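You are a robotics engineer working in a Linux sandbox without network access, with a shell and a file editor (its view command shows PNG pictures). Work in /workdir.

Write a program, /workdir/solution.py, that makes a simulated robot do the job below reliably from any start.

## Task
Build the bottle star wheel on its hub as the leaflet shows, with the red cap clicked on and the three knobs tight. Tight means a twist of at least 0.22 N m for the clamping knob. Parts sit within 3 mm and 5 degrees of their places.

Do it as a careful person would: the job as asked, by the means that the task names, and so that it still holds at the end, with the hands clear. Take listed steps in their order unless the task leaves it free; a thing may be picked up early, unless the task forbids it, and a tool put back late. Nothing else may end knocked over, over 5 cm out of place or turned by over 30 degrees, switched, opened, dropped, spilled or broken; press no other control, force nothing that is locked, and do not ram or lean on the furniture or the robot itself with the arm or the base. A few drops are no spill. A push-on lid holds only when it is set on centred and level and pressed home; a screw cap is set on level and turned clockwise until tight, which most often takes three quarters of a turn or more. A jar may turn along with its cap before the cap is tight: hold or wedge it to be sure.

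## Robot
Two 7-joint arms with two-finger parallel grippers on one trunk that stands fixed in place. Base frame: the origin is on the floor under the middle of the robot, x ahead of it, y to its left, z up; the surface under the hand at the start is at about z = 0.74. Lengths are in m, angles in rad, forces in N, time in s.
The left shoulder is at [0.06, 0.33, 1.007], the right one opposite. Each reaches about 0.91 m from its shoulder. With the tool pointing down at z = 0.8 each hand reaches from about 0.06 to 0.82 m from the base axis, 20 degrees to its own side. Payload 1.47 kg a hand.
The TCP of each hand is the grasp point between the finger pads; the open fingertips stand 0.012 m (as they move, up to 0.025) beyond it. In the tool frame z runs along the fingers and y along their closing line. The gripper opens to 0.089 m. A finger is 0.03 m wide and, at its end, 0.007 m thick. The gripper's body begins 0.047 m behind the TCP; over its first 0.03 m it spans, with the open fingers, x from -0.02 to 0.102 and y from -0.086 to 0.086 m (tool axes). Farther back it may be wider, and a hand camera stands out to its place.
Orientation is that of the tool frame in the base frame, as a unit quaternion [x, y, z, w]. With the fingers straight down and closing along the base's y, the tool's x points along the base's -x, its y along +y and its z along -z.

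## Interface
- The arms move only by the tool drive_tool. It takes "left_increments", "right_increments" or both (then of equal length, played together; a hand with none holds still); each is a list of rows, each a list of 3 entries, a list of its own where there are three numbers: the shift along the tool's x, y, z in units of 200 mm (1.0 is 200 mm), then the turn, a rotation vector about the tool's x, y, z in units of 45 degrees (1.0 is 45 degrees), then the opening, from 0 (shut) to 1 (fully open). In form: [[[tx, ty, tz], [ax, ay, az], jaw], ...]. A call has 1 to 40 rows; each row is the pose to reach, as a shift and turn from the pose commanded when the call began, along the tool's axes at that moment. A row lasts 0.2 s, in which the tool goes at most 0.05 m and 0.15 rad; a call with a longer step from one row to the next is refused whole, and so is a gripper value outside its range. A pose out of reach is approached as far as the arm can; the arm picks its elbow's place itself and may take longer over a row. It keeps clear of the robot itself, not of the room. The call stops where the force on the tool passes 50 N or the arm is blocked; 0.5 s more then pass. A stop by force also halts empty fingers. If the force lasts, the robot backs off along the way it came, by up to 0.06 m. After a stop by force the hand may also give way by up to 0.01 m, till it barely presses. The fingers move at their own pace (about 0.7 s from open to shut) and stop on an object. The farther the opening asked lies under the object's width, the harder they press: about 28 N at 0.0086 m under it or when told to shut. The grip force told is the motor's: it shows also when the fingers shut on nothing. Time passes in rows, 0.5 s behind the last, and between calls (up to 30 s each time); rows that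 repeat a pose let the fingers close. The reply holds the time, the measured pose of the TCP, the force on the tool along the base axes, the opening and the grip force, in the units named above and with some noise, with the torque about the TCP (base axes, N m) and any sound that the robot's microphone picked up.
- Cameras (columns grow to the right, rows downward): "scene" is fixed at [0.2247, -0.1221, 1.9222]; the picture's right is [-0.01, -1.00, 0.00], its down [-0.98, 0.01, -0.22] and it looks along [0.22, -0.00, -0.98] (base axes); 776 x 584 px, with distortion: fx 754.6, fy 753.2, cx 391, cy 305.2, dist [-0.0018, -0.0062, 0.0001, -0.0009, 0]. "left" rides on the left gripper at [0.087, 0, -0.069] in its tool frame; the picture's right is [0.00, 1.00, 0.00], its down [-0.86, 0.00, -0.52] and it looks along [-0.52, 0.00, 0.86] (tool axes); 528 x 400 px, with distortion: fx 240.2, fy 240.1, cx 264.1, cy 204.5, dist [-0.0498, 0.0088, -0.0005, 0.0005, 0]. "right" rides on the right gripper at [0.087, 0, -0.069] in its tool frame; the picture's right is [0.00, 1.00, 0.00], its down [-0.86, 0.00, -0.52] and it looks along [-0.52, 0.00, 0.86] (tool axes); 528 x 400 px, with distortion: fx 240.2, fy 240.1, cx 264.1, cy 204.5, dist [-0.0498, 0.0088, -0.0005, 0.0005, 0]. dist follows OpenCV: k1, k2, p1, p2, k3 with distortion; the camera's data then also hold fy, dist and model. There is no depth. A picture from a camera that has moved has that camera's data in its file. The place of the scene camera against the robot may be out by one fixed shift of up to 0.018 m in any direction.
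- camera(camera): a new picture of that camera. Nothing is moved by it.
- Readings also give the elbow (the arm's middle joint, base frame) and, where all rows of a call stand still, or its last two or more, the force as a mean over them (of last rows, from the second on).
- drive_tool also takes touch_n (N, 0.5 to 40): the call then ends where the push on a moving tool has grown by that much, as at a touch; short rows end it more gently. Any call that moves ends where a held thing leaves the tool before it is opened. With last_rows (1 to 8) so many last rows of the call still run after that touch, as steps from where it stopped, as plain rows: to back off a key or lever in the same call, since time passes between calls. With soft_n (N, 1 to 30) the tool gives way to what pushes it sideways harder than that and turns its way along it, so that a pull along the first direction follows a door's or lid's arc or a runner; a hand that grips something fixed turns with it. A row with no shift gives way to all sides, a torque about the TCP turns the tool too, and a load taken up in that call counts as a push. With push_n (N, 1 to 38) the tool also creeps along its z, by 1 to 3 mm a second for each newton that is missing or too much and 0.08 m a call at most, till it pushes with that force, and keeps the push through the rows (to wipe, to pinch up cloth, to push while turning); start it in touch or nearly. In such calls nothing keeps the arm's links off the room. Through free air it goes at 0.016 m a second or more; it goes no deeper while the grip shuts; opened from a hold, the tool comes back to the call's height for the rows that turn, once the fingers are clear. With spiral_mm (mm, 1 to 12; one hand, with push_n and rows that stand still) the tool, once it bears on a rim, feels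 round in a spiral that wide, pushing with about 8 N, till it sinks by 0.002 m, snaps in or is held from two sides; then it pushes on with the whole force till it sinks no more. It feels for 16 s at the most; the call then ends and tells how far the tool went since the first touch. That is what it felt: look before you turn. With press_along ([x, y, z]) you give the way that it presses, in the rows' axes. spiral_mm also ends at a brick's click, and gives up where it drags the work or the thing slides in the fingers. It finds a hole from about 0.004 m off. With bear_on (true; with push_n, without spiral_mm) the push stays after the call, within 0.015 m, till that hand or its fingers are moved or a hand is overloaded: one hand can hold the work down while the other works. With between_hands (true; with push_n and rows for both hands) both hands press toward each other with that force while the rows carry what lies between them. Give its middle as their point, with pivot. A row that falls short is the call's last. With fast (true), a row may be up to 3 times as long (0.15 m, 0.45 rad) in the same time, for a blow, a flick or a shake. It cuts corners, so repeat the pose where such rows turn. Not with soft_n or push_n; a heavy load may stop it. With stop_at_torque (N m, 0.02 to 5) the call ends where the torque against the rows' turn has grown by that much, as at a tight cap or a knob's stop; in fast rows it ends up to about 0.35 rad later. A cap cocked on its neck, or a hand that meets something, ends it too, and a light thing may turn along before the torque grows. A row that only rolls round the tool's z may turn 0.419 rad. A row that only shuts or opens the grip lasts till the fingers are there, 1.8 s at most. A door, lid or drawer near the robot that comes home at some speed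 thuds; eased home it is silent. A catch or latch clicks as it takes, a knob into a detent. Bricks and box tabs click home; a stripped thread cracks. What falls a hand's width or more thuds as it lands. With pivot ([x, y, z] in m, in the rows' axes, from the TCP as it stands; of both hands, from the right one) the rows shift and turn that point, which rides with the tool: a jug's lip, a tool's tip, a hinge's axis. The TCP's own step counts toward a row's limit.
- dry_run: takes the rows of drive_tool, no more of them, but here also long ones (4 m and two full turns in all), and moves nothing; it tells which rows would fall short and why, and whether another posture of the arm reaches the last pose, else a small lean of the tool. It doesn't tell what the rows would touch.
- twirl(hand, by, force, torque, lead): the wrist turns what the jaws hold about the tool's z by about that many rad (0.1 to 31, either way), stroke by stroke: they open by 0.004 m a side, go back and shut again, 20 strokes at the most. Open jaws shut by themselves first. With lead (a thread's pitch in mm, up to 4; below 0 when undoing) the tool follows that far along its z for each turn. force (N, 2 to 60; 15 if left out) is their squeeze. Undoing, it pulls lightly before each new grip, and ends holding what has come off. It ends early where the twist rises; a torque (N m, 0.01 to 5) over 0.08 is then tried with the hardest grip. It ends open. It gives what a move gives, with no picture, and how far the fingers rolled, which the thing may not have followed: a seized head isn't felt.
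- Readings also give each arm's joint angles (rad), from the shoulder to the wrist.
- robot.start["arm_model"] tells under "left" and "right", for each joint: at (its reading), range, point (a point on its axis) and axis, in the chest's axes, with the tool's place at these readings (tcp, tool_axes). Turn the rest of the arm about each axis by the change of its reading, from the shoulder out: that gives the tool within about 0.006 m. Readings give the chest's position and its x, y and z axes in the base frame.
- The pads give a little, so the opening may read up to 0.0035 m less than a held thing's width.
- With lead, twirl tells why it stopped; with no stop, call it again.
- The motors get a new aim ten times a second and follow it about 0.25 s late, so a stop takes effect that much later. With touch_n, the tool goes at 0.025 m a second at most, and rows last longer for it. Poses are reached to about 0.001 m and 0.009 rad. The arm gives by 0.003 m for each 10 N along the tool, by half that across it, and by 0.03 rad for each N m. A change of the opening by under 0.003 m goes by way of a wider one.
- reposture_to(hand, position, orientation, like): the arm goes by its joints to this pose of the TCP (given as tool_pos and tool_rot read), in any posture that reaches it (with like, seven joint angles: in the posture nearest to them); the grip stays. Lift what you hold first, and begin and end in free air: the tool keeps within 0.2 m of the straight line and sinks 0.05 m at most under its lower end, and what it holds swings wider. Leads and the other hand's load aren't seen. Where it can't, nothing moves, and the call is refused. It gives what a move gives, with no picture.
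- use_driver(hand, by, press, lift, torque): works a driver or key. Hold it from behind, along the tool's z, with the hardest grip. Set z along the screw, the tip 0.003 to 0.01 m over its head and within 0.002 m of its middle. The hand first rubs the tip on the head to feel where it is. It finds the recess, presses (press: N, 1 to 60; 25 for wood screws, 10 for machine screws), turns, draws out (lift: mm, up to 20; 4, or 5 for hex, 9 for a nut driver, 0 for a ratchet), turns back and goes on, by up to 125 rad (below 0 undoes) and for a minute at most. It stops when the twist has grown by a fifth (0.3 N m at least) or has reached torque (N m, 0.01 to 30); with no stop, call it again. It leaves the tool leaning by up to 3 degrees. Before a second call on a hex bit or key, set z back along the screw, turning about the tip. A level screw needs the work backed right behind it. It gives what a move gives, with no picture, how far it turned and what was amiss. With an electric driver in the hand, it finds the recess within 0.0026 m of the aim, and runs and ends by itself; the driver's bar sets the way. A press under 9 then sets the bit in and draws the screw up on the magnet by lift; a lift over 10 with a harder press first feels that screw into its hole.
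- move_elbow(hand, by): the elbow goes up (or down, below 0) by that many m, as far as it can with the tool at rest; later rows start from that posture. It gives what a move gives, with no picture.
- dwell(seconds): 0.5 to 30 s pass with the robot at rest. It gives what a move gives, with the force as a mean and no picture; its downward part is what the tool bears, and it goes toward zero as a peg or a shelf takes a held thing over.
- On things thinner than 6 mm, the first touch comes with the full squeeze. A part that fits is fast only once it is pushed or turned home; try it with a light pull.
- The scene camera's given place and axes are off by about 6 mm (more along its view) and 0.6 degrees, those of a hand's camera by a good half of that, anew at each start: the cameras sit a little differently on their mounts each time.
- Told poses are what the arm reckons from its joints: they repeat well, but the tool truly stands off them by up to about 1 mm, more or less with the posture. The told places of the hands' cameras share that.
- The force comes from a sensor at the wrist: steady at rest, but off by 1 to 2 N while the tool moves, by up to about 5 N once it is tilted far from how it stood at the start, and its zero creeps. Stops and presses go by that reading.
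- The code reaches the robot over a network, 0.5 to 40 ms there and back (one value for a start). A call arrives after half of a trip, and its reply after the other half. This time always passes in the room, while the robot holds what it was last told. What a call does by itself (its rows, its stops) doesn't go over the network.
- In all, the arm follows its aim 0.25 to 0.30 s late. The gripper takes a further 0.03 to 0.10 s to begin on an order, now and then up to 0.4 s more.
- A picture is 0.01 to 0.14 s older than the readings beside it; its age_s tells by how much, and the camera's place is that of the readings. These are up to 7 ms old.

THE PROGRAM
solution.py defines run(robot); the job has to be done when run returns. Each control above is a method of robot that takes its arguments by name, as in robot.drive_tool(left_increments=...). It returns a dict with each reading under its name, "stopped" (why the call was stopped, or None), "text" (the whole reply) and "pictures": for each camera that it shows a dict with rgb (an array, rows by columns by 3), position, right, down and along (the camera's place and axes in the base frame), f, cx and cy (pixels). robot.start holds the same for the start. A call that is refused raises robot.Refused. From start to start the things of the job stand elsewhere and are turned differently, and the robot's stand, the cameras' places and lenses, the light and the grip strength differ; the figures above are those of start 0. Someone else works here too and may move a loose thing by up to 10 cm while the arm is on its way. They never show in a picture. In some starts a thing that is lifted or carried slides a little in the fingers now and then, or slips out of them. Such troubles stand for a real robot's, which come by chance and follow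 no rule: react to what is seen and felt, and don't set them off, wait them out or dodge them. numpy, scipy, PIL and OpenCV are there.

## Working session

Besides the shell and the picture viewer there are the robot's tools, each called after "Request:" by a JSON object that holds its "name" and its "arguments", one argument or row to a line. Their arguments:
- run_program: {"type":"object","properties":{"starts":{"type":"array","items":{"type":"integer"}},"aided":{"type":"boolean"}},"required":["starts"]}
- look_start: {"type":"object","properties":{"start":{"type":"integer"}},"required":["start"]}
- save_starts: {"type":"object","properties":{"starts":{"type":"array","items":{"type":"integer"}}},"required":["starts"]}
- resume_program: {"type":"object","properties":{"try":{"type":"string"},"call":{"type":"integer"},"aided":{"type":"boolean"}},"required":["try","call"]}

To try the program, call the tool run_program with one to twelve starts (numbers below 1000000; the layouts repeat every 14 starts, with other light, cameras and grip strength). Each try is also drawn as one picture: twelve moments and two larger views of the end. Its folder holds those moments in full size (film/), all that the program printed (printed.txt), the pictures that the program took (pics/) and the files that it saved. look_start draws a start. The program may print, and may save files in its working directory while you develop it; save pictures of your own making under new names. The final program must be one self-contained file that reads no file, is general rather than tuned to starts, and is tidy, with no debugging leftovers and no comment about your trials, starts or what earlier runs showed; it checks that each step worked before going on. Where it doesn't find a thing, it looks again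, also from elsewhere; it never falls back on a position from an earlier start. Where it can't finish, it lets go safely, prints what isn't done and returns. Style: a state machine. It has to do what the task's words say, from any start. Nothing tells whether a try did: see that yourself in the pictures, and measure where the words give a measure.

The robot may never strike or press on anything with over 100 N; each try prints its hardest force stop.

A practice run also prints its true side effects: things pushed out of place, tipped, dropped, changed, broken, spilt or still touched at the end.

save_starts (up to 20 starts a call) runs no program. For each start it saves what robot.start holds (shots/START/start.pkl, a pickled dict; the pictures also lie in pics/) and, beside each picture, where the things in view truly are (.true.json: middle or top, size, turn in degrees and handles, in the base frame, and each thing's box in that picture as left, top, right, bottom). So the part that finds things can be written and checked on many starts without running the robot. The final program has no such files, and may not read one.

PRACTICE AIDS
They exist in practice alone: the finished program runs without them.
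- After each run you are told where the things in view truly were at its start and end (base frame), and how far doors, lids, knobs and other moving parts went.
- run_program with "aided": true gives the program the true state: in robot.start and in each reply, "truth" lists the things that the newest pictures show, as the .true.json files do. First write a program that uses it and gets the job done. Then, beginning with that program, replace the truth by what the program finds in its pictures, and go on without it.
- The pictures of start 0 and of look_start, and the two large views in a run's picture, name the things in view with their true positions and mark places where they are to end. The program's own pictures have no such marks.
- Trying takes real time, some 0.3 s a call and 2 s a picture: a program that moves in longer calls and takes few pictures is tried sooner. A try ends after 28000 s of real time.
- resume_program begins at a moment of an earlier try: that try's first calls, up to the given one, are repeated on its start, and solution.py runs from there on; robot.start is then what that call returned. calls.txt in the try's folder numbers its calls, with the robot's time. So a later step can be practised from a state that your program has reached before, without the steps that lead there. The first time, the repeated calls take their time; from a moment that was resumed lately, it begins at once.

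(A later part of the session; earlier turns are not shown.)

```bash
cd /workdir && cat dev/src/50_build.py
```

```text
# ---------------------------------------------------------------- the state machine

MOST_SETBACKS = 10     # since a part was last fitted
MOST_MOVES = 30        # likewise
MOST_SURVEYS = 10
PAD_MIDDLE = frame((0, 0, 0.018))     # where the fingers squeeze a part, along the tool's axes
KNOB_TORQUE = 0.35     # N m, safely over the 0.22 that count as tight
KNOB_PITCH = 1.5       # mm


def grip_doubt(tool, pose, spreads):
    """A prior for a held thing, from spreads along and about the tool's axes in mm and degrees."""
    back, lever = tool[:3, :3].T, (tool @ PAD_MIDDLE - pose)[:3, 3]
    link = np.block([[back, back @ np.cross(lever, np.eye(3))], [np.zeros((3, 3)), back]])
    return link.T @ np.diag(1 / (np.array(spreads) * ([MM] * 3 + [DEG] * 3)) ** 2) @ link


class Builder:
    """Each state is a method that does one step, checks it and returns the next state."""

    def __init__(self, robot):
        self.bench = Bench(robot)
        self.plan = self.load = self.source = None     # the move in hand, the part held, and where it lay
        self.surveys = self.setbacks = self.moves = 0

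    @property
    def arm(self):
        return self.bench.arms[0]

    def run(self, state):
        while state:
            try:
                DEV.note("==", state.__name__)  #dev
                state = state()
            except Exception as trouble:
                DEV.note("TROUBLE", trouble, "" if isinstance(trouble, Trouble) else _tb.format_exc())  #dev
                print(f"Setback: {trouble}.")
                self.setbacks += 1
                state = self.recover

    # -- finding and choosing

    def survey(self):
        if self.surveys == MOST_SURVEYS:
            return self.finish
        self.surveys += 1
        self.bench.survey(self.surveys - 1)
        return self.examine

    def examine(self):
        """A close look at each part that is doubtful or not upright, and wherever a missing one may be."""
        bench = self.bench
        for thing in [thing for thing in bench.things if thing.loose and thing.shape in SMALL]:
            if thing in bench.things and (thing.merit < SURE or lean(thing.pose) > 12 * DEG):
                DEV.note("examine", thing.shape.name, thing.pose, thing.merit)  #dev
                bench.find_again(thing)
        for spot in bench.unsure[:6]:
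            if bench.missing(SMALL):
                DEV.note("examine spot", spot, [s.name for s in bench.missing(SMALL)])  #dev
                bench.inspect(np.r_[spot, TABLE_Z])
        DEV.things("KNOWN", bench.things)  #dev
        return self.survey if bench.missing(PARTS) and self.surveys == 1 else self.choose

    def choose(self):
        bench, self.plan = self.bench, None
        DEV.snapshot(self)  #dev
        seats, self.moves = bench.seats(), self.moves + 1
        if any(thing.shape is CAP for thing in bench.fitted) and not bench.rig.snapped:
            return self.click_cap
        if not seats or self.moves > MOST_MOVES or len(bench.fitted) >= STOP_AFTER:
            return self.finish
        parts = [thing for thing in bench.things if thing.loose and thing.shape is seats[0].shape]
        if not parts:
            return self.survey
        for thing, seat in product(parts, seats):
            if seat.bears(thing) and thing.merit > SURE and thing.shape not in (CAP, KNOB):
                return self.fitted(thing, seat)
        self.plan = bench.planner(self.setbacks).next_move(seats)
        DEV.note("PLAN", self.plan.arm.hand, self.plan.thing.shape.name, self.plan.thing.pose, "->", self.plan.goal, "seat" if self.plan.seat else "table", "w", self.plan.width * 1e3, "droop", self.plan.droop / DEG, "tool", self.plan.thing.pose @ self.plan.hold, "tilt", np.degrees(np.arcsin((self.plan.thing.pose @ self.plan.hold)[2, 0])))  #dev
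        return self.approach

    def fitted(self, thing, seat):
        self.bench.count_as_fitted(thing, seat)
        self.plan, self.setbacks, self.moves = None, 0, 0
        return self.uncover if thing.shape is PLATE and self.source is not None else self.choose

    def uncover(self):
        """A star plate may have hidden the riser that it lay on."""
        if self.bench.missing([RISER, RISER]):
            self.bench.inspect(self.source[:3, 3], large=[RISER, RISER])
        return self.choose

    # -- taking a part

    def approach(self):
        """Goes over the part and makes sure of its place."""
        bench, plan = self.bench, self.plan
        arm, thing = plan.arm, plan.thing
        bench.use(arm)
        arm.jaw = (plan.opening + 0.03) / FULL_OPEN
        beside, *across = plan.lookout
        bench.travel(arm, beside, then=across + line(across[-1], thing.pose @ plan.hold, 0.02, 0.1) + plan.way)
        views, others = [arm.look()], bench.others(thing)
        if arm.drive(across + across[-1:]):
            raise Trouble(f"the hand met something over the {thing.shape.name}")
        views.append(arm.look())
        fits = [fit(thing.shape, thing.pose @ about("z", turn * DEG), views, others, doubt(3, 0.7, 5), (8, 4, 2))
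                for turn in (range(-30, 30, 10) if thing.shape is DISC else [0])]
        pose = max(fits, key=lambda entry: entry[1])[0]
        score = max(merit(thing.shape, pose, views[1:], others), merit(thing.shape, pose, views, others) - 0.25)
        change = twist_to(thing.pose, pose)
        DEV.note("  seen", change * 1e3, score, np.array([entry[1] for entry in fits]))  #dev
        if score < 0.33 or not possible(thing.shape, pose, [other for other in others if other.shape is thing.shape]):
            bench.letdowns.append(thing.middle)
            raise Trouble(f"the {thing.shape.name} is not where it was")
        thing.pose = pose
        lack = bench.room(thing).lack(apply(pose @ plan.hold, hand_points(plan.opening)), 0)
        as_planned = np.linalg.norm(change[:3]) < 0.005 and abs(change[5]) < 15 * DEG and lack < 2 * MM
        return self.grip if as_planned else self.choose

    def grip(self):
        plan, arm = self.plan, self.arm
        grip = plan.thing.pose @ plan.hold
        way = way_out(grip)
        arm.slide(shifted(grip, way * (arm.aim[2, 3] - grip[2, 3]) / way[2]), 0.01, rest=1, jaw=plan.opening)
        stopped = arm.slide(grip, 0.005, rest=1, touch_n=6)
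        if plan.thing.shape is WASHER and apply(inverse(plan.hold), WASHER.middle)[2] > fingertip(plan.width) and not stopped:
            arm.slide(shifted(grip, -UP * 0.006), 0.001, touch_n=3)     # down to what it lies on
        if stopped and arm.pose[2, 3] > grip[2, 3] + 1.5 * MM:
            DEV.feel("  blocked", arm, stopped)  #dev
            raise Trouble(f"the fingers met something on the way down to the {plan.thing.shape.name}")
        arm.set_jaws(0)
        DEV.feel("  gripped", arm, stopped)  #dev
        if not -0.005 < arm.opening - plan.width < 0.0045:
            raise Trouble(f"the fingers did not close on the {plan.thing.shape.name} as they should")
        landed = inverse(grip) @ arm.pose
        plan.hold = plan.hold @ frame(landed[:3, 3] * (1, 0, 1))
        self.load, self.source = plan.thing, plan.thing.pose
        if plan.thing.shape in (CAP, KNOB) and plan.seat and plan.seat.bears(plan.thing, plan.seat.entry):
            return self.press_cap if plan.thing.shape is CAP else self.screw_knob
        return self.tip_plate if plan.thing.shape is PLATE else self.lift

    def lift(self):
        plan, arm = self.plan, self.arm
        self.carry(line(arm.aim, shifted(arm.aim, UP * 0.03), 0.008, 0.1))
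        self.measure_hold(arm.look(), (0.6, 0.5, 0.6, 0.4, 1.2, 0.7))
        return self.align if plan.seat else self.set_down

    def carry(self, path, **options):
        stopped = self.arm.drive(path + path[-1:], **options)
        if stopped:
            DEV.feel("  carry", self.arm, stopped)  #dev
            raise Trouble(f"the {self.load.shape.name} was held up or lost on its way")

    def measure_hold(self, view, spreads=(0.3, 0.3, 0.4, 0.2, 0.5, 0.4)):
        """Finds how the part sits in the fingers; it may have slid or turned there."""
        plan, shape = self.plan, self.load.shape
        if self.arm.opening < plan.width - 0.006:
            raise Trouble(f"the {shape.name} slipped out of the fingers")
        held = inverse(plan.hold)
        guesses = [(view.tool @ held, spreads, 0.1)]
        guesses += [(shifted(view.tool @ PAD_MIDDLE @ about("y", turn * DEG) @ inverse(PAD_MIDDLE) @ held, -UP * drop * MM),
                     (2, 0.5, 4, 0.5, 10, 1.5), 0) for drop, turn in product((0, 6), (0, -15, 15))]
        found = []
        for guess, widths, bonus in guesses:
            pose, score = fit(shape, guess, [view], (), grip_doubt(view.tool, guess, widths), (6, 3, 2))
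            found.append((score + bonus, pose))
            if found[0][0] > 0.72:
                break
        score, pose = max(found, key=lambda entry: entry[0])
        DEV.note("  hold", twist_to(held, inverse(view.tool) @ pose) * 1e3, np.array([entry[0] for entry in found]))  #dev
        if score < 0.3:
            raise Trouble(f"the {shape.name} does not show in the fingers")
        self.load.pose, plan.hold = pose, inverse(pose) @ view.tool

    # -- setting a part down on the table

    def set_down(self):
        bench, plan, arm, thing = self.bench, self.plan, self.arm, self.load
        above = shifted(plan.goal, UP * 0.02) @ plan.hold
        bench.travel(arm, above, plan.points(), thing, then=[plan.goal @ plan.hold])
        with suppress(Trouble):
            self.measure_hold(arm.look())
        arm.slide(shifted(plan.goal, UP * 0.008) @ plan.hold, 0.01)
        arm.slide(shifted(plan.goal, -UP * 0.01) @ plan.hold, 0.002, touch_n=3)
        DEV.feel("  landed", arm, arm.rig.readings["stopped"])  #dev
        DEV.note("  above table", (arm.pose @ inverse(plan.hold))[2, 3] * 1e3 - plan.goal[2, 3] * 1e3)  #dev
        thing.moves += 1
        thing.pose = plan.goal
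        if lean(thing.pose) > 12 * DEG:
            return self.look_again
        self.let_go()
        views, others = [arm.look()], bench.others(thing)
        pose = fit(thing.shape, thing.pose, views, others, doubt(3, 0.5, 15, 0.7), (8, 4, 2))[0]
        score = merit(thing.shape, pose, views, others)
        DEV.note("  set down", twist_to(thing.pose, pose) * 1e3, score)  #dev
        if score < SURE:
            return self.look_again
        thing.pose = pose
        return self.choose

    def let_go(self):
        """Opens the fingers, and rises until they are clear of everything."""
        arm, self.load = self.arm, None
        arm.set_jaws(max(self.plan.opening, arm.opening))
        lack = self.bench.room().lack(apply(arm.aim, hand_points(self.plan.opening + 0.03)), 8)
        arm.slide(shifted(arm.aim, UP * max(lack + 0.012, 0.035)), 0.012)
        arm.drive([arm.aim] * 2, jaw=self.plan.opening + 0.03)

    # -- fitting a small part

    def align(self):
        """Brings the part over its seat."""
        bench, plan, arm = self.bench, self.plan, self.arm
        above = shifted(plan.goal, UP * (plan.seat.entry - plan.seat.drop + 0.008)) @ plan.hold
        bench.travel(arm, above, plan.points(), self.load, then=line(above, plan.goal @ plan.hold, 0.02, 0.1))
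        return self.insert

    def insert(self):
        """Measures the part and its seat in one picture, and lowers it; if it sticks, feels its way."""
        bench, plan, arm, shape = self.bench, self.plan, self.arm, self.load.shape
        depth = plan.seat.entry - plan.seat.drop
        for attempt in range(4):
            view = arm.look()
            self.measure_hold(view)
            correction = bench.correction([view], self.load)
            entry, goal = (correction @ shifted(plan.goal, UP * rise) @ plan.hold for rise in (depth + 0.003, 0))
            arm.settle(entry)
            arm.slide(shifted(arm.aim, (goal - entry)[:3, 3]), 0.004, rest=1, touch_n=8)
            DEV.feel("  inserted", arm, arm.rig.readings["stopped"])  #dev
            DEV.note("  short", twist_to(goal, arm.pose) * 1e3)  #dev
            allowed = {WASHER: 0.005, CAP: 0.007, KNOB: 0.009}.get(shape, 0.002)
            if arm.pose[2, 3] - goal[2, 3] > allowed and shape is not WASHER:
                if arm.pose[2, 3] - goal[2, 3] < depth - 0.006:
                    arm.push(18, 8, soft_n=3)
                elif attempt:
                    arm.push(10, 2, spiral_mm=3)
                DEV.note("  short", twist_to(goal, arm.pose) * 1e3)  #dev
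            seated = arm.pose[2, 3] - goal[2, 3] < max(allowed, 0.005) + 0.001
            if seated and shape is WASHER:
                with suppress(Trouble):
                    self.measure_hold(arm.look())
                held = arm.pose @ inverse(plan.hold)
                seated = lean(held) < 12 * DEG and held[2, 3] < plan.goal[2, 3] + 0.007
            if seated:
                return {CAP: self.press_cap, KNOB: self.screw_knob}.get(shape, self.release)
            self.carry(line(arm.aim, shifted(arm.aim, UP * (entry[2, 3] + 0.005 - arm.aim[2, 3])), 0.006, 0.1))
        raise Trouble(f"the {shape.name} does not go onto its seat")

    def release(self):
        self.plan.thing.pose = frame(self.plan.seat.pose[:3, 3], self.plan.goal[:3, :3])
        self.let_go()
        return self.click_cap if self.plan.thing.shape is CAP else self.check

    def press_cap(self):
        self.arm.push(25, 8)
        return self.release

    def click_cap(self):
        """A cap that is held may pop up again as the hand eases off, so the shut fingertips press it last."""
        bench, arm = self.bench, self.arm
        cap = next(thing for thing in bench.things if thing.shape is CAP)
        tops = [tool_down(apply(cap.pose, UP * CAP.height), heading(arm.pose) + np.pi + turn * DEG)
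                for turn in (0, 45, -45, 90, -90, 180)]
        top = next((top for top in tops if bench.room().reaches(arm, top, hand_points(0))), tops[0])
        bench.travel(arm, shifted(top, UP * 0.06), then=[top])
        for newtons in (25, 35):
            self.feel_down_to(top, newtons)
            if bench.rig.snapped:
                return self.check if cap.loose else self.choose
        raise Trouble("the red cap did not click on")

    def screw_knob(self):
        """Turns the knob till it is tight and down on its seat; if it binds higher up, backs it off."""
        plan, arm, seat = self.plan, self.arm, self.plan.seat.pose[:3, 3]
        plan.thing.pose, self.load, by = shifted(plan.goal, UP * 0.005), None, 10.4
        for _ in range(12):
            stopped = self.bench.rig.call("twirl", hand=arm.hand, by=by, force=20, torque=KNOB_TORQUE, lead=np.copysign(KNOB_PITCH, by))
            DEV.feel("  twirled", arm, stopped)  #dev
            arm.aim, by = arm.pose, 10.4
            arm.drive([arm.aim] * 2, jaw=plan.width + 0.018)
            top = tool_down(seat + UP * KNOB.height, heading(arm.pose) + np.pi)
            if "rose to the torque" in (stopped or ""):
                if self.feel_down_to(top) < 0.003:
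                    self.let_go()
                    return self.fitted(plan.thing, plan.seat)
                by = -2 * np.pi
            arm.settle(shifted(top, UP * (fingertip(plan.width) - 0.0055)), 0.6 * MM)
        raise Trouble("the knob does not come tight on its seat")

    def feel_down_to(self, top, newtons=0):
        """How much higher than this pose the shut fingertips meet something; they press on it with this force."""
        arm, opening, touch = self.arm, self.arm.opening, shifted(top, UP * fingertip(0))
        arm.slide(shifted(touch, UP * 0.016), 0.008, rest=1)
        arm.set_jaws(0)
        arm.slide(shifted(touch, -UP * 0.004), 0.0015, touch_n=4)
        height = arm.pose[2, 3] - touch[2, 3]
        if newtons:
            arm.push(newtons, 8)
        DEV.feel("  felt top %.1f" % (height * 1e3), arm, arm.rig.readings["stopped"])  #dev
        arm.slide(shifted(touch, UP * 0.016), 0.008, rest=1)
        arm.set_jaws(opening)
        return height

    def check(self):
        """Sees that the part sits on its seat."""
        bench, thing = self.bench, self.plan.thing
        views, others = [self.arm.look()], bench.others(thing)
        for closer in (False, True):
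            views = bench.views_round(thing.middle) if closer else views
            expected = bench.correction(views, thing) @ thing.pose
            pose = fit(thing.shape, expected, views, others, doubt(0.7, 1, 10, 2), (5, 3, 2))[0]
            score, error = merit(thing.shape, pose, views, others), twist_to(expected, pose)
            DEV.note("  CHECK", thing.shape.name, error * 1e3, score)  #dev
            if score > 0.33 and np.linalg.norm(error[:3]) < 0.0025 and np.linalg.norm(error[3:5]) < 4 * DEG:
                return self.fitted(thing, self.plan.seat)
        raise Trouble(f"the {thing.shape.name} does not sit on its seat")

    # -- fitting a star plate

    def measure_swivel(self, swivels=None):
        """Finds how the plate sits in the fingers; gives how far it has swivelled there, if that shows."""
        plan, view, found = self.plan, self.arm.look(), []
        if self.arm.opening < 0.015:
            raise Trouble("the star plate slipped out of the fingers")
        for swivel in swivels or range(0, int(95 - plan.droop / DEG), 8):
            guess = view.tool @ inverse(plan.hold) @ drooped(swivel * DEG)
            found.append(fit(PLATE, guess, [view], (), grip_doubt(view.tool, guess, (4, 1, 4, 1, 8, 2)), (24, 12, 6, 3, 2)))
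            if found[-1][1] > 0.55:
                break
        pose, score = max(found, key=lambda entry: entry[1])
        hold = inverse(pose) @ view.tool
        swivel = turn_of((hold @ inverse(plan.hold))[:3, :3])[1]
        DEV.note("  swivel", swivel / DEG, twist_to(plan.hold, drooped(swivel) @ hold) * 1e3, np.array([entry[1] for entry in found]), "op", self.arm.opening * 1e3)  #dev
        if score < 0.3:
            return None
        self.load.pose, plan.hold = pose, drooped(swivel) @ hold
        return swivel

    def on_stud_tops(self):
        return shifted(self.plan.goal, UP * (TABLE_Z + STUD_TOP - self.plan.goal[2, 3]))

    def lay_plate(self, level, prop, least):
        """Brings the hanging plate over a place, sees how steeply it hangs, and levels it there on its prop."""
        bench, plan, arm = self.bench, self.plan, self.arm
        down, points = levelling(level, plan.hold, plan.droop, least, prop), hanging_points(plan.hold, plan.droop)
        over = shifted(down[0], UP * max(0, bench.room(self.load).height(down[0], points, 0) - down[0][2, 3]))
        bench.travel(arm, over, points, self.load, 0, line(over, down[0], 0.025, 0.1) + down, 0.6)
        for _ in range(3):
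            swivel = self.measure_swivel()
            swivel = max(least, 85 * DEG - plan.droop if swivel is None else swivel + 5 * DEG)
            down = levelling(level, plan.hold, plan.droop, swivel, prop)
            over = shifted(down[0], UP * max(0, over[2, 3] - down[0][2, 3]))
            self.carry(line(arm.aim, over, 0.012, 0.06))
            if not arm.drive(line(over, down[0], 0.005, 0.1) + down[:1], touch_n=8):
                return arm.drive(down + down[-1:], touch_n=12)
            DEV.feel("  plate met", arm)  #dev
            self.carry(line(arm.aim, over, 0.01, 0.1))
        raise Trouble("the star plate meets something on its way down")

    def tip_plate(self):
        self.carry(tipping(self.bench.room(self.load), self.source, self.plan.hold, self.plan.droop))
        self.measure_swivel()
        return self.level_plate

    def level_plate(self):
        stopped = self.lay_plate(self.on_stud_tops(), STUD_CIRCLE, 60 * DEG - self.plan.droop)
        if stopped:
            DEV.feel("  levelling", self.arm, stopped)  #dev
            raise Trouble("the star plate does not come level on the studs")
        return self.lower_plate

    def lower_plate(self):
        plan, arm = self.plan, self.arm
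        for attempt in range(4):
            if self.measure_swivel((0, 4, -4, 8)) is None:
                raise Trouble("the star plate does not show in the fingers")
            entry, goal = shifted(self.on_stud_tops(), UP * MM) @ plan.hold, plan.goal @ plan.hold
            arm.settle(entry)
            arm.slide(shifted(arm.aim, (goal - entry)[:3, 3]), 0.004, rest=1, touch_n=12)
            DEV.feel("  lowered", arm, arm.rig.readings["stopped"])  #dev
            DEV.note("  short", twist_to(goal, arm.pose) * 1e3)  #dev
            if arm.pose[2, 3] < (goal[2, 3] + 0.005 if attempt < 2 else entry[2, 3] - 0.016):
                return self.release
            self.carry(line(arm.aim, shifted(arm.aim, UP * (entry[2, 3] - arm.aim[2, 3])), 0.004, 0.1))
        raise Trouble("the star plate does not go onto the studs")

    # -- setbacks and the end

    def recover(self):
        """Frees the hand, and goes on with a new look at the part that was being handled."""
        if self.load:
            with suppress(Trouble):
                self.arm.set_jaws(0)
            if self.arm.opening > 0.002:
                return self.put_back
            self.load.pose, self.load = self.arm.pose @ inverse(self.plan.hold), None
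        if self.setbacks > MOST_SETBACKS:
            return self.finish
        return self.look_again if self.plan else self.survey

    def put_back(self):
        """Returns the part to where it lay; a second time, or a plate on the studs, it lowers it in place."""
        plan, arm, thing = self.plan, self.arm, self.load
        source, self.source = self.source, None
        thing.pose = arm.pose @ inverse(plan.hold)
        if source is not None and thing.shape is not PLATE:
            plan.goal, plan.seat = source, None
            return self.set_down
        if source is not None and not plan.seat.bears(thing, plan.seat.entry + 0.01):
            self.lay_plate(source, PLATE.radius, 0)
        else:
            self.load = None
            arm.slide(shifted(arm.aim, UP * (TABLE_Z - arm.aim[2, 3])), 0.005, touch_n=5)
        thing.pose = arm.pose @ inverse(plan.hold)
        return self.look_again

    def look_again(self):
        """Looks for the part round where it was last, and then over the whole table."""
        thing, fell = self.plan.thing, self.plan.thing.middle[2] > TABLE_Z + 0.06
        self.let_go()
        self.plan = None
        self.bench.find_again(thing)
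        lost = self.bench.missing([thing.shape] * PARTS.count(thing.shape))
        return self.survey if lost or fell and thing.shape is PLATE else self.choose

    def finish(self):
        """Takes the hands out of the way, and tells how things stand."""
        bench = self.bench
        with suppress(Trouble):
            if self.plan:
                self.let_go()
        for arm in bench.arms:
            with suppress(Trouble):
                bench.park(arm)
        done = [thing.shape.name for thing in bench.fitted if thing.shape is not CAP or bench.rig.snapped]
        left = Counter(shape.name for shape in PARTS) - Counter(done)
        print("Not fitted: " + ", ".join(f"{count} x {name}" for name, count in left.items()) if left else "The star wheel is built.")


def run(robot):
    builder = Builder(robot)
    builder.run(builder.survey)
```

```bash
cd /workdir && sed -n '395,420p;555,575p' runs/040_start147/log.txt | cut -c1-260; cat dev/x_cap.py | tail -40; grep -n "heard" runs/040_start152/log.txt runs/040_start105/log.txt | cut -c1-200; grep -n "== click_cap" -A4 runs/040_start152/log.txt runs/040_start105/log.txt | cut -c1-220
```

```text
510 895 == grip
513 900   gripped [ 510.71 -201.91 768.77] F [-0.1 0. -0.3] Tq [ 0. -0.02 0. ] op 29.7 27.6 None
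513 900 == lift
515 902   hold [ 0.06 0.03 0.03 -1.62 -1.47 0.41] [0.73]
515 902 == align
516 903     TEXT move_elbow ['left hand out of reach, approached as far as the arm can: row 1'] ['left hand out of reach, approached as far as the arm can']
517 906 == insert
518 906   hold [ 0.1 0.09 -0.06 -0.55 11.49 0.02] [0.59 0.54 0.4 0.54 0.41 0.42 0.27]
518 906   wheel [ 0.32 0.31 0.41 -1.34 -1.37 -0.93] 0.735
520 908   inserted [530.31 -50.71 880.37] F [-0.3 0.1 1.9] Tq [-0.03 -0.02 0.01] op 29.7 28.4 None
520 908   short [-0.17 -0.62 0.63 -4.05 -3.08 2.85]
520 908 == <lambda>
520 908 == release
523 912 == click_cap
528 922     TEXT drive_tool ['heard: snap'] ['heard']
528 922    pushed [530.41 -50.51 891.87] F [-10.6 9.4 25.5] Tq [0.39 0.29 0.05] op 0.0 21.6 None
529 923   felt top 2.2 [530.11 -50.21 892.07] F [ 1.5 -1. 2. ] Tq [ 0.07 -0.02 -0.01] op 0.0 21.3 None
531 925 == check
532 925   wheel [ 0.26 0.32 0.48 1.61 -1.74 -1.46] 0.749
532 925   CHECK red cap [ 0. -0.17 0.15 -36.23 -17.54 -52.54] 0.728
532 925 == choose
532 925 PLAN left washer [330.3 -73.3 758.2 3.7 0. ] -> [572.1 -50.1 839.5 30. 0. ] seat w 21.6 droop 0 tool [330.3 -73.3 780.7 150. 180. ] tilt 0.00522
532 925 == approach
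533 930 reposture left [ 0.29 0.03 0.39 1.97 -0.01 1.15 -0.58] [ 1.1 0. 0. 1.77 0. 1.37 -2.56]
538 937   seen [ -0.08 0.02 0.46 4.65 12.16 -18.52] 0.608 [0.63]
538 937 == grip
718 1632     TEXT twirl ['fingers rolled: 10.402', 'strokes: 5'] ['fingers rolled', 'strokes']
718 1632   twirled [509.09 -86.39 896.45] F [ 0.5 0.9 -0.2] Tq [-0.14 0.09 0. ] op 47.5 0.0 None
721 1671     TEXT twirl ['fingers rolled: 6.929', 'strokes: 5', 'stopped: the twist at the wrist rose to the torque asked for'] ['fingers rolled', 'strokes']
721 1671   twirled [508.89 -86.49 895.75] F [-0.6 0.5 -0.4] Tq [-0.09 -0.09 -0.01] op 47.5 0.1 the twist at the wrist rose to the torque asked for
725 1678   felt top 1.3 [509.69 -86.59 903.15] F [-0.1 0. 0.5] Tq [-0.03 0. -0.01] op 0.0 19.9 stopped in row 13 (right hand): the force on the tool changed by as much as was asked; the
730 1683 == choose
730 1683 == click_cap
735 1693    pushed [530.29 -49.59 891.65] F [-10.5 -6.4 25.1] Tq [-0.36 0.45 0.01] op 0.0 22.0 None
736 1694   felt top 2.0 [530.39 -49.69 891.85] F [0.1 0.5 0.4] Tq [-0.09 0.01 -0.01] op 0.0 21.8 None
738 1696 == choose
738 1696 == finish
739 1698 reposture right [ 0.29 0.03 0.24 1.98 -0. 1.14 0.08] [-1.18 0. 0. 1.77 0. 1.37 -1.71]
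# the held cap is never pushed, and a pop is feigned after the last knob
def run(robot):
    b = Builder(robot); Builder.press_cap = lambda self: self.release
    fitted = Builder.fitted
    def f(self, thing, seat):
        nxt = fitted(self, thing, seat)
        if len(self.bench.fitted) == 19:
            self.bench.rig.heard += "pop"; feel = Builder.feel_down_to
            def g(s, top, n=0):
                h = feel(s, top, n); s.bench.rig.heard += "snap"; return h
            Builder.feel_down_to = g
        return nxt
    if robot.start["right_tool_pos"][0] > 0: Builder.fitted = f
    b.run(b.survey)
runs/040_start152/log.txt:459:580 1000     TEXT drive_tool ['heard: snap'] ['heard']
runs/040_start105/log.txt:395:508 832     TEXT drive_tool ['heard: snap'] ['heard']
runs/040_start152/log.txt:458:575 990 == click_cap
runs/040_start152/log.txt-459-580 1000     TEXT drive_tool ['heard: snap'] ['heard']
runs/040_start152/log.txt-460-580 1000    pushed [ 629.78 -149.27 890.86] F [-9.5 -4.7 25.7] Tq [-0.08 0.48 -0.03] op 0.0 22.1 None
runs/040_start152/log.txt-461-581 1001   felt top 2.3 [ 629.18 -149.57 890.96] F [ 2. -0.7 1.7] Tq [0.08 0.05 0.03] op 0.0 22.6 None
runs/040_start152/log.txt-462-583 1004 == check
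--
runs/040_start152/log.txt:596:764 1715 == click_cap
runs/040_start152/log.txt-597-769 1725    pushed [ 629.58 -149.17 890.76] F [-11.8 -5.2 25.2] Tq [-0.06 0.53 -0.03] op 0.0 21.7 None
runs/040_start152/log.txt-598-770 1726   felt top 1.0 [ 629.68 -149.27 890.86] F [ 0.5 -1. 2.3] Tq [0.1 0.15 0. ] op 0.0 22.5 None
runs/040_start152/log.txt-599-772 1728 == choose
runs/040_start152/log.txt-600-772 1728 == finish
--
runs/040_start105/log.txt:394:503 823 == click_cap
runs/040_start105/log.txt-395-508 832     TEXT drive_tool ['heard: snap'] ['heard']
runs/040_start105/log.txt-396-508 832    pushed [529.62 -48.94 890.43] F [-8.4 -5.1 24.3] Tq [-0.1 0.24 0.05] op 0.0 22.1 None
runs/040_start105/log.txt-397-509 833   felt top 2.1 [528.52 -49.44 890.63] F [-0.7 -0.2 1.5] Tq [ 0.03 -0.05 0. ] op 0.0 16.5 None
runs/040_start105/log.txt-398-511 836 == check
--
runs/040_start105/log.txt:544:701 1571 == click_cap
runs/040_start105/log.txt-545-706 1581    pushed [529.32 -48.74 890.53] F [-10.2 -5.6 24.9] Tq [-0.1 0.25 -0.01] op 0.0 22.1 None
runs/040_start105/log.txt-546-707 1582   felt top 0.9 [528.92 -49.74 890.93] F [-0.6 0.3 1.4] Tq [ 0.01 -0.07 0. ] op 0.0 22.8 None
runs/040_start105/log.txt-547-709 1584 == choose
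runs/040_start105/log.txt-548-709 1584 == finish
```

```bash
cd /workdir && cat dev/src/30_arm.py; ls runs/040_start147 | head -30; tail -5 runs/040_start147/calls.txt
```

```text
# ---------------------------------------------------------------- the arms

FULL_OPEN = 0.0889
LIMIT_MARGIN = 0.08                                   # rad that each joint keeps off its ends
SPARE = np.array([0.1, 0.1, 0.1, 0, 0.1, 0.1, 0.25])  # what a plan keeps in hand besides, as the posture drifts
HAND_BALLS = np.array([(0, 0, 0, 0.025), (0, 0, -0.247, 0.05), (0.089, 0, -0.08, 0), (0, 0.06, -0.08, 0), (0, -0.06, -0.08, 0)])
OWN_BASE, OTHER_BASE = 0.105, 0.17                    # how far these balls keep off the axes of the arms' bases


class Arm:
    """One arm: its kinematics, its latest readings and its moves."""

    def __init__(self, rig, hand):
        self.rig, self.hand = rig, hand
        start = rig.robot.start
        model = start["arm_model"][hand]
        chest = frame(start["chest position"], np.array(start["chest axes"]).T)
        self.zero = np.array(model["at"])
        self.limits = np.array(model["range"]) + [LIMIT_MARGIN, -LIMIT_MARGIN]
        self.limits[[3, 5], 0] = 0.42, 0.2     # the elbow and the wrist stay bent
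        self.limits[4] = -1.9, 1.9
        self.pivots = apply(chest, model["point"])
        self.axes = unit(model["axis"]) @ chest[:3, :3].T
        axes = Rotation.from_matrix(np.array(model["tool_axes"]).T).as_matrix()
        self.tool_at_zero = chest @ frame(model["tcp"], axes)
        self.shoulder = self.pivots[0]
        self.side = 1 if hand == "left" else -1
        self.jaw = 1.0
        self.offset = np.zeros(3)     # from where the arm reckons its tool to be to where it is
        self.aim = self.pose

    def reading(self, name):
        return np.array(self.rig.readings[f"{self.hand}_{name}"])

    @property
    def pose(self):
        return frame(self.reading("tool_pos") + self.offset, Rotation.from_quat(self.reading("tool_rot")).as_matrix())

    @property
    def joints(self):
        return self.reading("joint angles")

    @property
    def opening(self):
        return float(self.reading("opening"))

    def forward(self, joints):
        """The tool's pose, and a point on and the direction of each joint's axis."""
        turn, shift, pivots, axes = np.eye(3), np.zeros(3), [], []
        for pivot, axis, angle in zip(self.pivots, self.axes, joints - self.zero):
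            pivots.append(turn @ pivot + shift)
            axes.append(turn @ axis)
            turn = turn @ turned(axis * angle)
            shift = pivots[-1] - turn @ pivot
        return frame(shift, turn) @ self.tool_at_zero, np.array(pivots), np.array(axes)

    def _step(self, joints, goal, pull=0.0):
        """One damped least-squares step toward the goal; pull raises the elbow."""
        pose, pivots, axes = self.forward(joints)
        jacobian = np.vstack([np.cross(axes, pose[:3, 3] - pivots).T, 0.3 * axes.T])
        error = twist_to(pose, goal) * [1, 1, 1, 0.3, 0.3, 0.3]
        wish = np.zeros(7)
        wish[2] = -pull * joints[2]
        solved = np.linalg.solve(jacobian @ jacobian.T + 1e-4 * np.eye(6), error - jacobian @ wish)
        step = wish + jacobian.T @ solved
        return joints + step / max(1, np.abs(step).max() / 0.5), np.linalg.norm(error)

    def _excess(self, joints, pose, spare):
        """How far a posture goes beyond the joints' limits, or the hand into the room round a base."""
        balls = apply(pose, HAND_BALLS[:, :3])[:, :2]
        gaps = [np.linalg.norm(balls - arm.shoulder[:2], axis=1) - HAND_BALLS[:, 3] - (OWN_BASE if arm is self else OTHER_BASE)
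                for arm in self.rig.arms]
        return np.maximum(np.r_[self.limits[:, 0] + spare - joints, joints + spare - self.limits[:, 1], -5 * np.min(gaps)], 0)

    def posture(self, goal):
        """Joint angles that reach the goal with the elbow up, or None."""
        wrist = goal[:3, 3] - 0.247 * goal[:3, 2] - self.shoulder
        if np.linalg.norm(wrist) > 0.72:
            return None
        joints = np.array([np.arctan2(wrist[1], wrist[0]) * self.axes[0, 2], 0.2, 0, 1.8, 0, 1.4, 0])
        pose, _, axes = self.forward(joints)
        level = turned(np.cross(goal[:3, 2], pose[:3, 2])) @ goal[:3, 0]
        joints[6] = np.arctan2(np.cross(pose[:3, 0], level) @ axes[6], pose[:3, 0] @ level)
        for count in range(40):
            joints, error = self._step(joints, goal, 0.7 if count < 20 else 0)
            if error < 2e-4 and (abs(joints[2]) < 0.1 or count >= 20):
                joints[6] = wrapped(joints[6])
                return None if self._excess(joints, goal, SPARE).any() else joints
        return None

    def follow(self, joints, path, spare=SPARE):
        """The joint angles along a path of poses, or None if the arm cannot keep to it."""
        trail, allowed = [], self._excess(joints, self.forward(joints)[0], spare)
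        allowed += 0.05 * (allowed > 0)
        for goal in path:
            before = joints
            for _ in range(3):
                joints, error = self._step(joints, goal)
            if error > 0.003 or np.abs(joints - before).max() > 0.6 or (self._excess(joints, goal, spare) > allowed).any():
                return None
            trail.append(joints)
        return trail

    def eased(self, pose, straight=True):
        """The nearest pose in the middle of the arm's reach; if straight, with the fingers straight down."""
        out = pose[:2, 3] - self.shoulder[:2]
        spot = self.shoulder[:2] + unit(out) * np.clip(np.linalg.norm(out), 0.33, 0.48)
        swing = unit(np.cross(UP, pose[:3, 2])) * (np.pi - lean(pose)) * straight
        return frame((*spot, pose[2, 3]), turned(swing) @ pose[:3, :3])

    def _play(self, poses, **options):
        steps = [inverse(self.aim) @ pose for pose in poses]
        rows = [[(s[:3, 3] / 0.2).tolist(), (turn_of(s[:3, :3]) / (45 * DEG)).tolist(), self.jaw] for s in steps]
        return self.rig.call("drive_tool", **{f"{self.hand}_increments": rows}, **options)

    def drive(self, path, jaw=None, **options):
        """Runs through the poses; gives the reason if the robot stopped or fell short on the way."""
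        if jaw is not None:
            self.jaw = float(np.clip(jaw / FULL_OPEN, 0, 1))
        for first in range(0, len(path), 40):
            chunk = path[first:first + 40]
            stopped = self._play(chunk, **options)
            miss = twist_to(chunk[-1], self.pose)
            size = np.linalg.norm(miss[:3]) + 0.1 * np.linalg.norm(miss[3:])
            self.aim = self.pose if stopped or size > 0.005 else nudged(chunk[-1], 0.25 * miss)
            if size > 0.005 and not stopped: DEV.note("   MISS", miss * 1e3, self.joints, self.rig.readings["text"][:200].replace("\n", "|"))  #dev
            if stopped or size > 0.015:
                return stopped or "it fell short"
        return None

    def push(self, newtons, rows, **options):
        """Pushes along the tool with this force, and then eases off."""
        self._play([self.aim] * rows, push_n=newtons, **options)
        DEV.feel("   pushed", self, self.rig.readings["stopped"])  #dev
        self._play([self.aim] * 3, push_n=1)
        self.aim = self.pose

    def slide(self, goal, step=0.02, turn=0.1, rest=0, **options):
        return self.drive(line(self.aim, goal, step, turn) + [goal] * rest, **options)

    def settle(self, goal, within=0.3 * MM):
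        """The joints move in small steps, so aim again until the tool stands where it should."""
        for _ in range(5):
            self.slide(goal, 0.01, 0.05, rest=1)
            miss = twist_to(self.pose, goal)
            if np.linalg.norm(miss[:2]) < within and np.linalg.norm(miss[3:]) < 0.007:
                break
            self.aim = nudged(self.aim, -0.3 * miss)

    def set_jaws(self, opening):
        self.drive([self.aim], jaw=opening)

    def look(self):
        return self.rig.look(self)


def line(start, goal, step, turn, spins=0):
    """Poses on the straight way to the goal, with so many extra full turns about the vertical."""
    change = Rotation.from_matrix(goal[:3, :3] @ start[:3, :3].T).as_quat()
    yaw = wrapped(2 * np.arctan2(change[2], change[3]))
    swing = turn_of(turned(-yaw * UP) @ goal[:3, :3] @ start[:3, :3].T)
    yaw += 2 * np.pi * spins
    shift = goal[:3, 3] - start[:3, 3]
    count = int(np.ceil(max(np.linalg.norm(shift) / step, np.hypot(yaw, np.linalg.norm(swing)) / turn, 1)))
    return [frame(start[:3, 3] + share * shift, turned(share * yaw * UP) @ turned(share * swing) @ start[:3, :3])
            for share in np.arange(1, count + 1) / count]


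class Rig:
    """The robot: its calls, its latest readings, its arms and their cameras."""

    def __init__(self, robot):
        self.robot = robot
        self.readings = robot.start
        self.mounts = {hand: CAMERA for hand in HANDS}
        self.arms = [Arm(self, hand) for hand in HANDS]
        self.heard = ""

    @property
    def snapped(self):
        """Whether the cap was heard to snap on, and not to pop off since."""
        return self.heard.rfind("snap") > self.heard.rfind("pop")

    def call(self, control, **arguments):
        try:
            self.readings = getattr(self.robot, control)(**arguments)
        except self.robot.Refused as refusal:
            raise Trouble(f"{control} was refused: {refusal}") from None
        self.heard += str(self.readings.get("heard", ""))
        DEV.called(self, control)  #dev
        return self.readings["stopped"]

    def look(self, arm):
        reply = self.robot.camera(camera=arm.hand)
        self.heard += str(reply.get("heard", ""))
        DEV.called(self, "camera", arm)  #dev
        return View(reply["pictures"][arm.hand], arm.hand, arm.opening, self.mounts, arm.offset)
calls.txt
film
film.png
log.txt
pics
printed.txt
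solution.py
state_0131.pkl
state_0149.pkl
state_0166.pkl
state_0170.pkl
state_0190.pkl
state_0220.pkl
state_0242.pkl
state_0264.pkl
state_0285.pkl
state_0313.pkl
state_0331.pkl
state_0352.pkl
state_0373.pkl
state_0397.pkl
state_0416.pkl
state_0434.pkl
state_0455.pkl
state_0479.pkl
state_0492.pkl
state_0505.pkl
state_0532.pkl
state_0557.pkl
state_0579.pkl
737 1695.1 s drive_tool
738 1696.4 s drive_tool
739 1698.3 s drive_tool
740 1701.9 s reposture_to
741 1704.2 s drive_tool
```

```bash
cd /workdir && for s in 147 152 105; do echo "== $s"; grep -n "felt top\|CHECK red\|CHECK blue\|CHECK star" runs/040_start$s/log.txt | cut -c1-120; grep -n "== <lambda>" -B3 runs/040_start$s/log.txt | cut -c1-140; done; ls runs/040_start147/film
```

```text
== 147
150:213 434   CHECK star plate [-0.03 -0.49 0.14 3.89 0.05 -0.42] 0.715
228:313 596   CHECK star plate [ 0.67 -0.68 -0.68 -3.46 -3.02 -2.19] 0.718
411:529 923   felt top 2.2 [530.11 -50.21 892.07] F [ 1.5 -1. 2. ] Tq [ 0.07 -0.02 -0.01] op 0.0 21.3 None
414:532 925   CHECK red cap [ 0. -0.17 0.15 -36.23 -17.54 -52.54] 0.728
497:628 1210   felt top 1.5 [572.41 -50.51 903.37] F [ 0.2 -0.3 -0.1] Tq [0.03 0.04 0.02] op 0.0 22.4 stopped in row 14 
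521:666 1421   felt top 1.6 [509.01 -13.71 903.47] F [ 0.4 -0.4 -0.3] Tq [0.05 0.07 0.02] op 0.0 22.7 stopped in row 14 
559:725 1678   felt top 1.3 [509.69 -86.59 903.15] F [-0.1 0. 0.5] Tq [-0.03 0. -0.01] op 0.0 19.9 stopped in row 13 (ri
563:736 1694   felt top 2.0 [530.39 -49.69 891.85] F [0.1 0.5 0.4] Tq [-0.09 0.01 -0.01] op 0.0 21.8 None
403-518 906   wheel [ 0.32 0.31 0.41 -1.34 -1.37 -0.93] 0.735
404-520 908   inserted [530.31 -50.71 880.37] F [-0.3 0.1 1.9] Tq [-0.03 -0.02 0.01] op 29.7 28.4 None
405-520 908   short [-0.17 -0.62 0.63 -4.05 -3.08 2.85]
406:520 908 == <lambda>
== 152
129:180 352   CHECK star plate [ 0.23 -0.27 -0.4 -4.62 8.23 4.71] 0.694
283:373 692   CHECK star plate [ -0.5 -0.08 -0.27 4.24 1.4 -10.38] 0.722
461:581 1001   felt top 2.3 [ 629.18 -149.57 890.96] F [ 2. -0.7 1.7] Tq [0.08 0.05 0.03] op 0.0 22.6 None
464:584 1004   CHECK red cap [ 0.24 -0.34 0.05 -3.15 -9.71 -49.65] 0.77
545:678 1293   felt top 1.4 [ 670.98 -148.87 903.26] F [ 0.9 -0.4 0.1] Tq [0.05 0.15 0.02] op 0.0 19.8 stopped in row 14
570:719 1498   felt top 1.3 [ 608.28 -112.87 903.16] F [ 1.1 -0.7 -0.1] Tq [0.12 0.14 0.01] op 0.0 22.9 stopped in row 1
594:759 1709   felt top 1.5 [ 608.48 -185.67 903.36] F [ 0.6 -1. 0. ] Tq [0.14 0.11 0. ] op 0.0 22.1 stopped in row 14 (
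598:770 1726   felt top 1.0 [ 629.68 -149.27 890.86] F [ 0.5 -1. 2.3] Tq [0.1 0.15 0. ] op 0.0 22.5 None
453-570 984   wheel [-0.09 -0.1 0.19 0. 3.01 -0.51] 0.738
454-572 987   inserted [ 629.78 -149.47 880.46] F [ 1.2 -0.8 -0.4] Tq [0.17 0.07 0.01] op 29.5 28.3 None
455-572 987   short [ 0.52 0.14 0.42 -1.47 -0.53 -5.43]
456:572 987 == <lambda>
== 105
149:215 389   CHECK star plate [ 0.22 0.37 -0.05 9.3 3.56 1.5 ] 0.695
226:311 548   CHECK star plate [ 0.54 -0.46 -0. 0.29 -0.84 -2.38] 0.76
397:509 833   felt top 2.1 [528.52 -49.44 890.63] F [-0.7 -0.2 1.5] Tq [ 0.03 -0.05 0. ] op 0.0 16.5 None
400:512 836   CHECK red cap [-0.05 0.25 -0.32 -4.52 -5.03 65.72] 0.775
481:601 1104   felt top 1.2 [571.52 -49.14 903.03] F [-0.5 -0.1 1.6] Tq [ 0.02 -0.03 -0.01] op 0.0 23.1 stopped in row 1
505:641 1313   felt top 1.3 [508.22 -12.74 903.13] F [-0.5 -0.4 1.8] Tq [ 0.03 -0.04 0. ] op 0.0 22.4 stopped in row 13 
542:696 1566   felt top 1.4 [508.22 -85.64 903.23] F [-0.6 -0.3 1.4] Tq [ 0.04 -0.05 -0.01] op 0.0 22.7 stopped in row 1
546:707 1582   felt top 0.9 [528.92 -49.74 890.93] F [-0.6 0.3 1.4] Tq [ 0.01 -0.07 0. ] op 0.0 22.8 None
389-494 813   wheel [ 0.05 -0.37 0.4 2.36 -0.46 -2.98] 0.747
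390-500 819   inserted [529.72 -49.94 880.23] F [0. 0.5 1.6] Tq [-0.04 -0.07 0. ] op 29.6 27.5 None
391-500 819   short [ 0.07 -0.22 0.31 -1.12 2.65 1.81]
392:500 819 == <lambda>
00_0s.png
01_38s.png
02_74s.png
03_141s.png
04_229s.png
05_356s.png
06_507s.png
07_704s.png
08_919s.png
09_1204s.png
10_1451s.png
11_1704s.png
```

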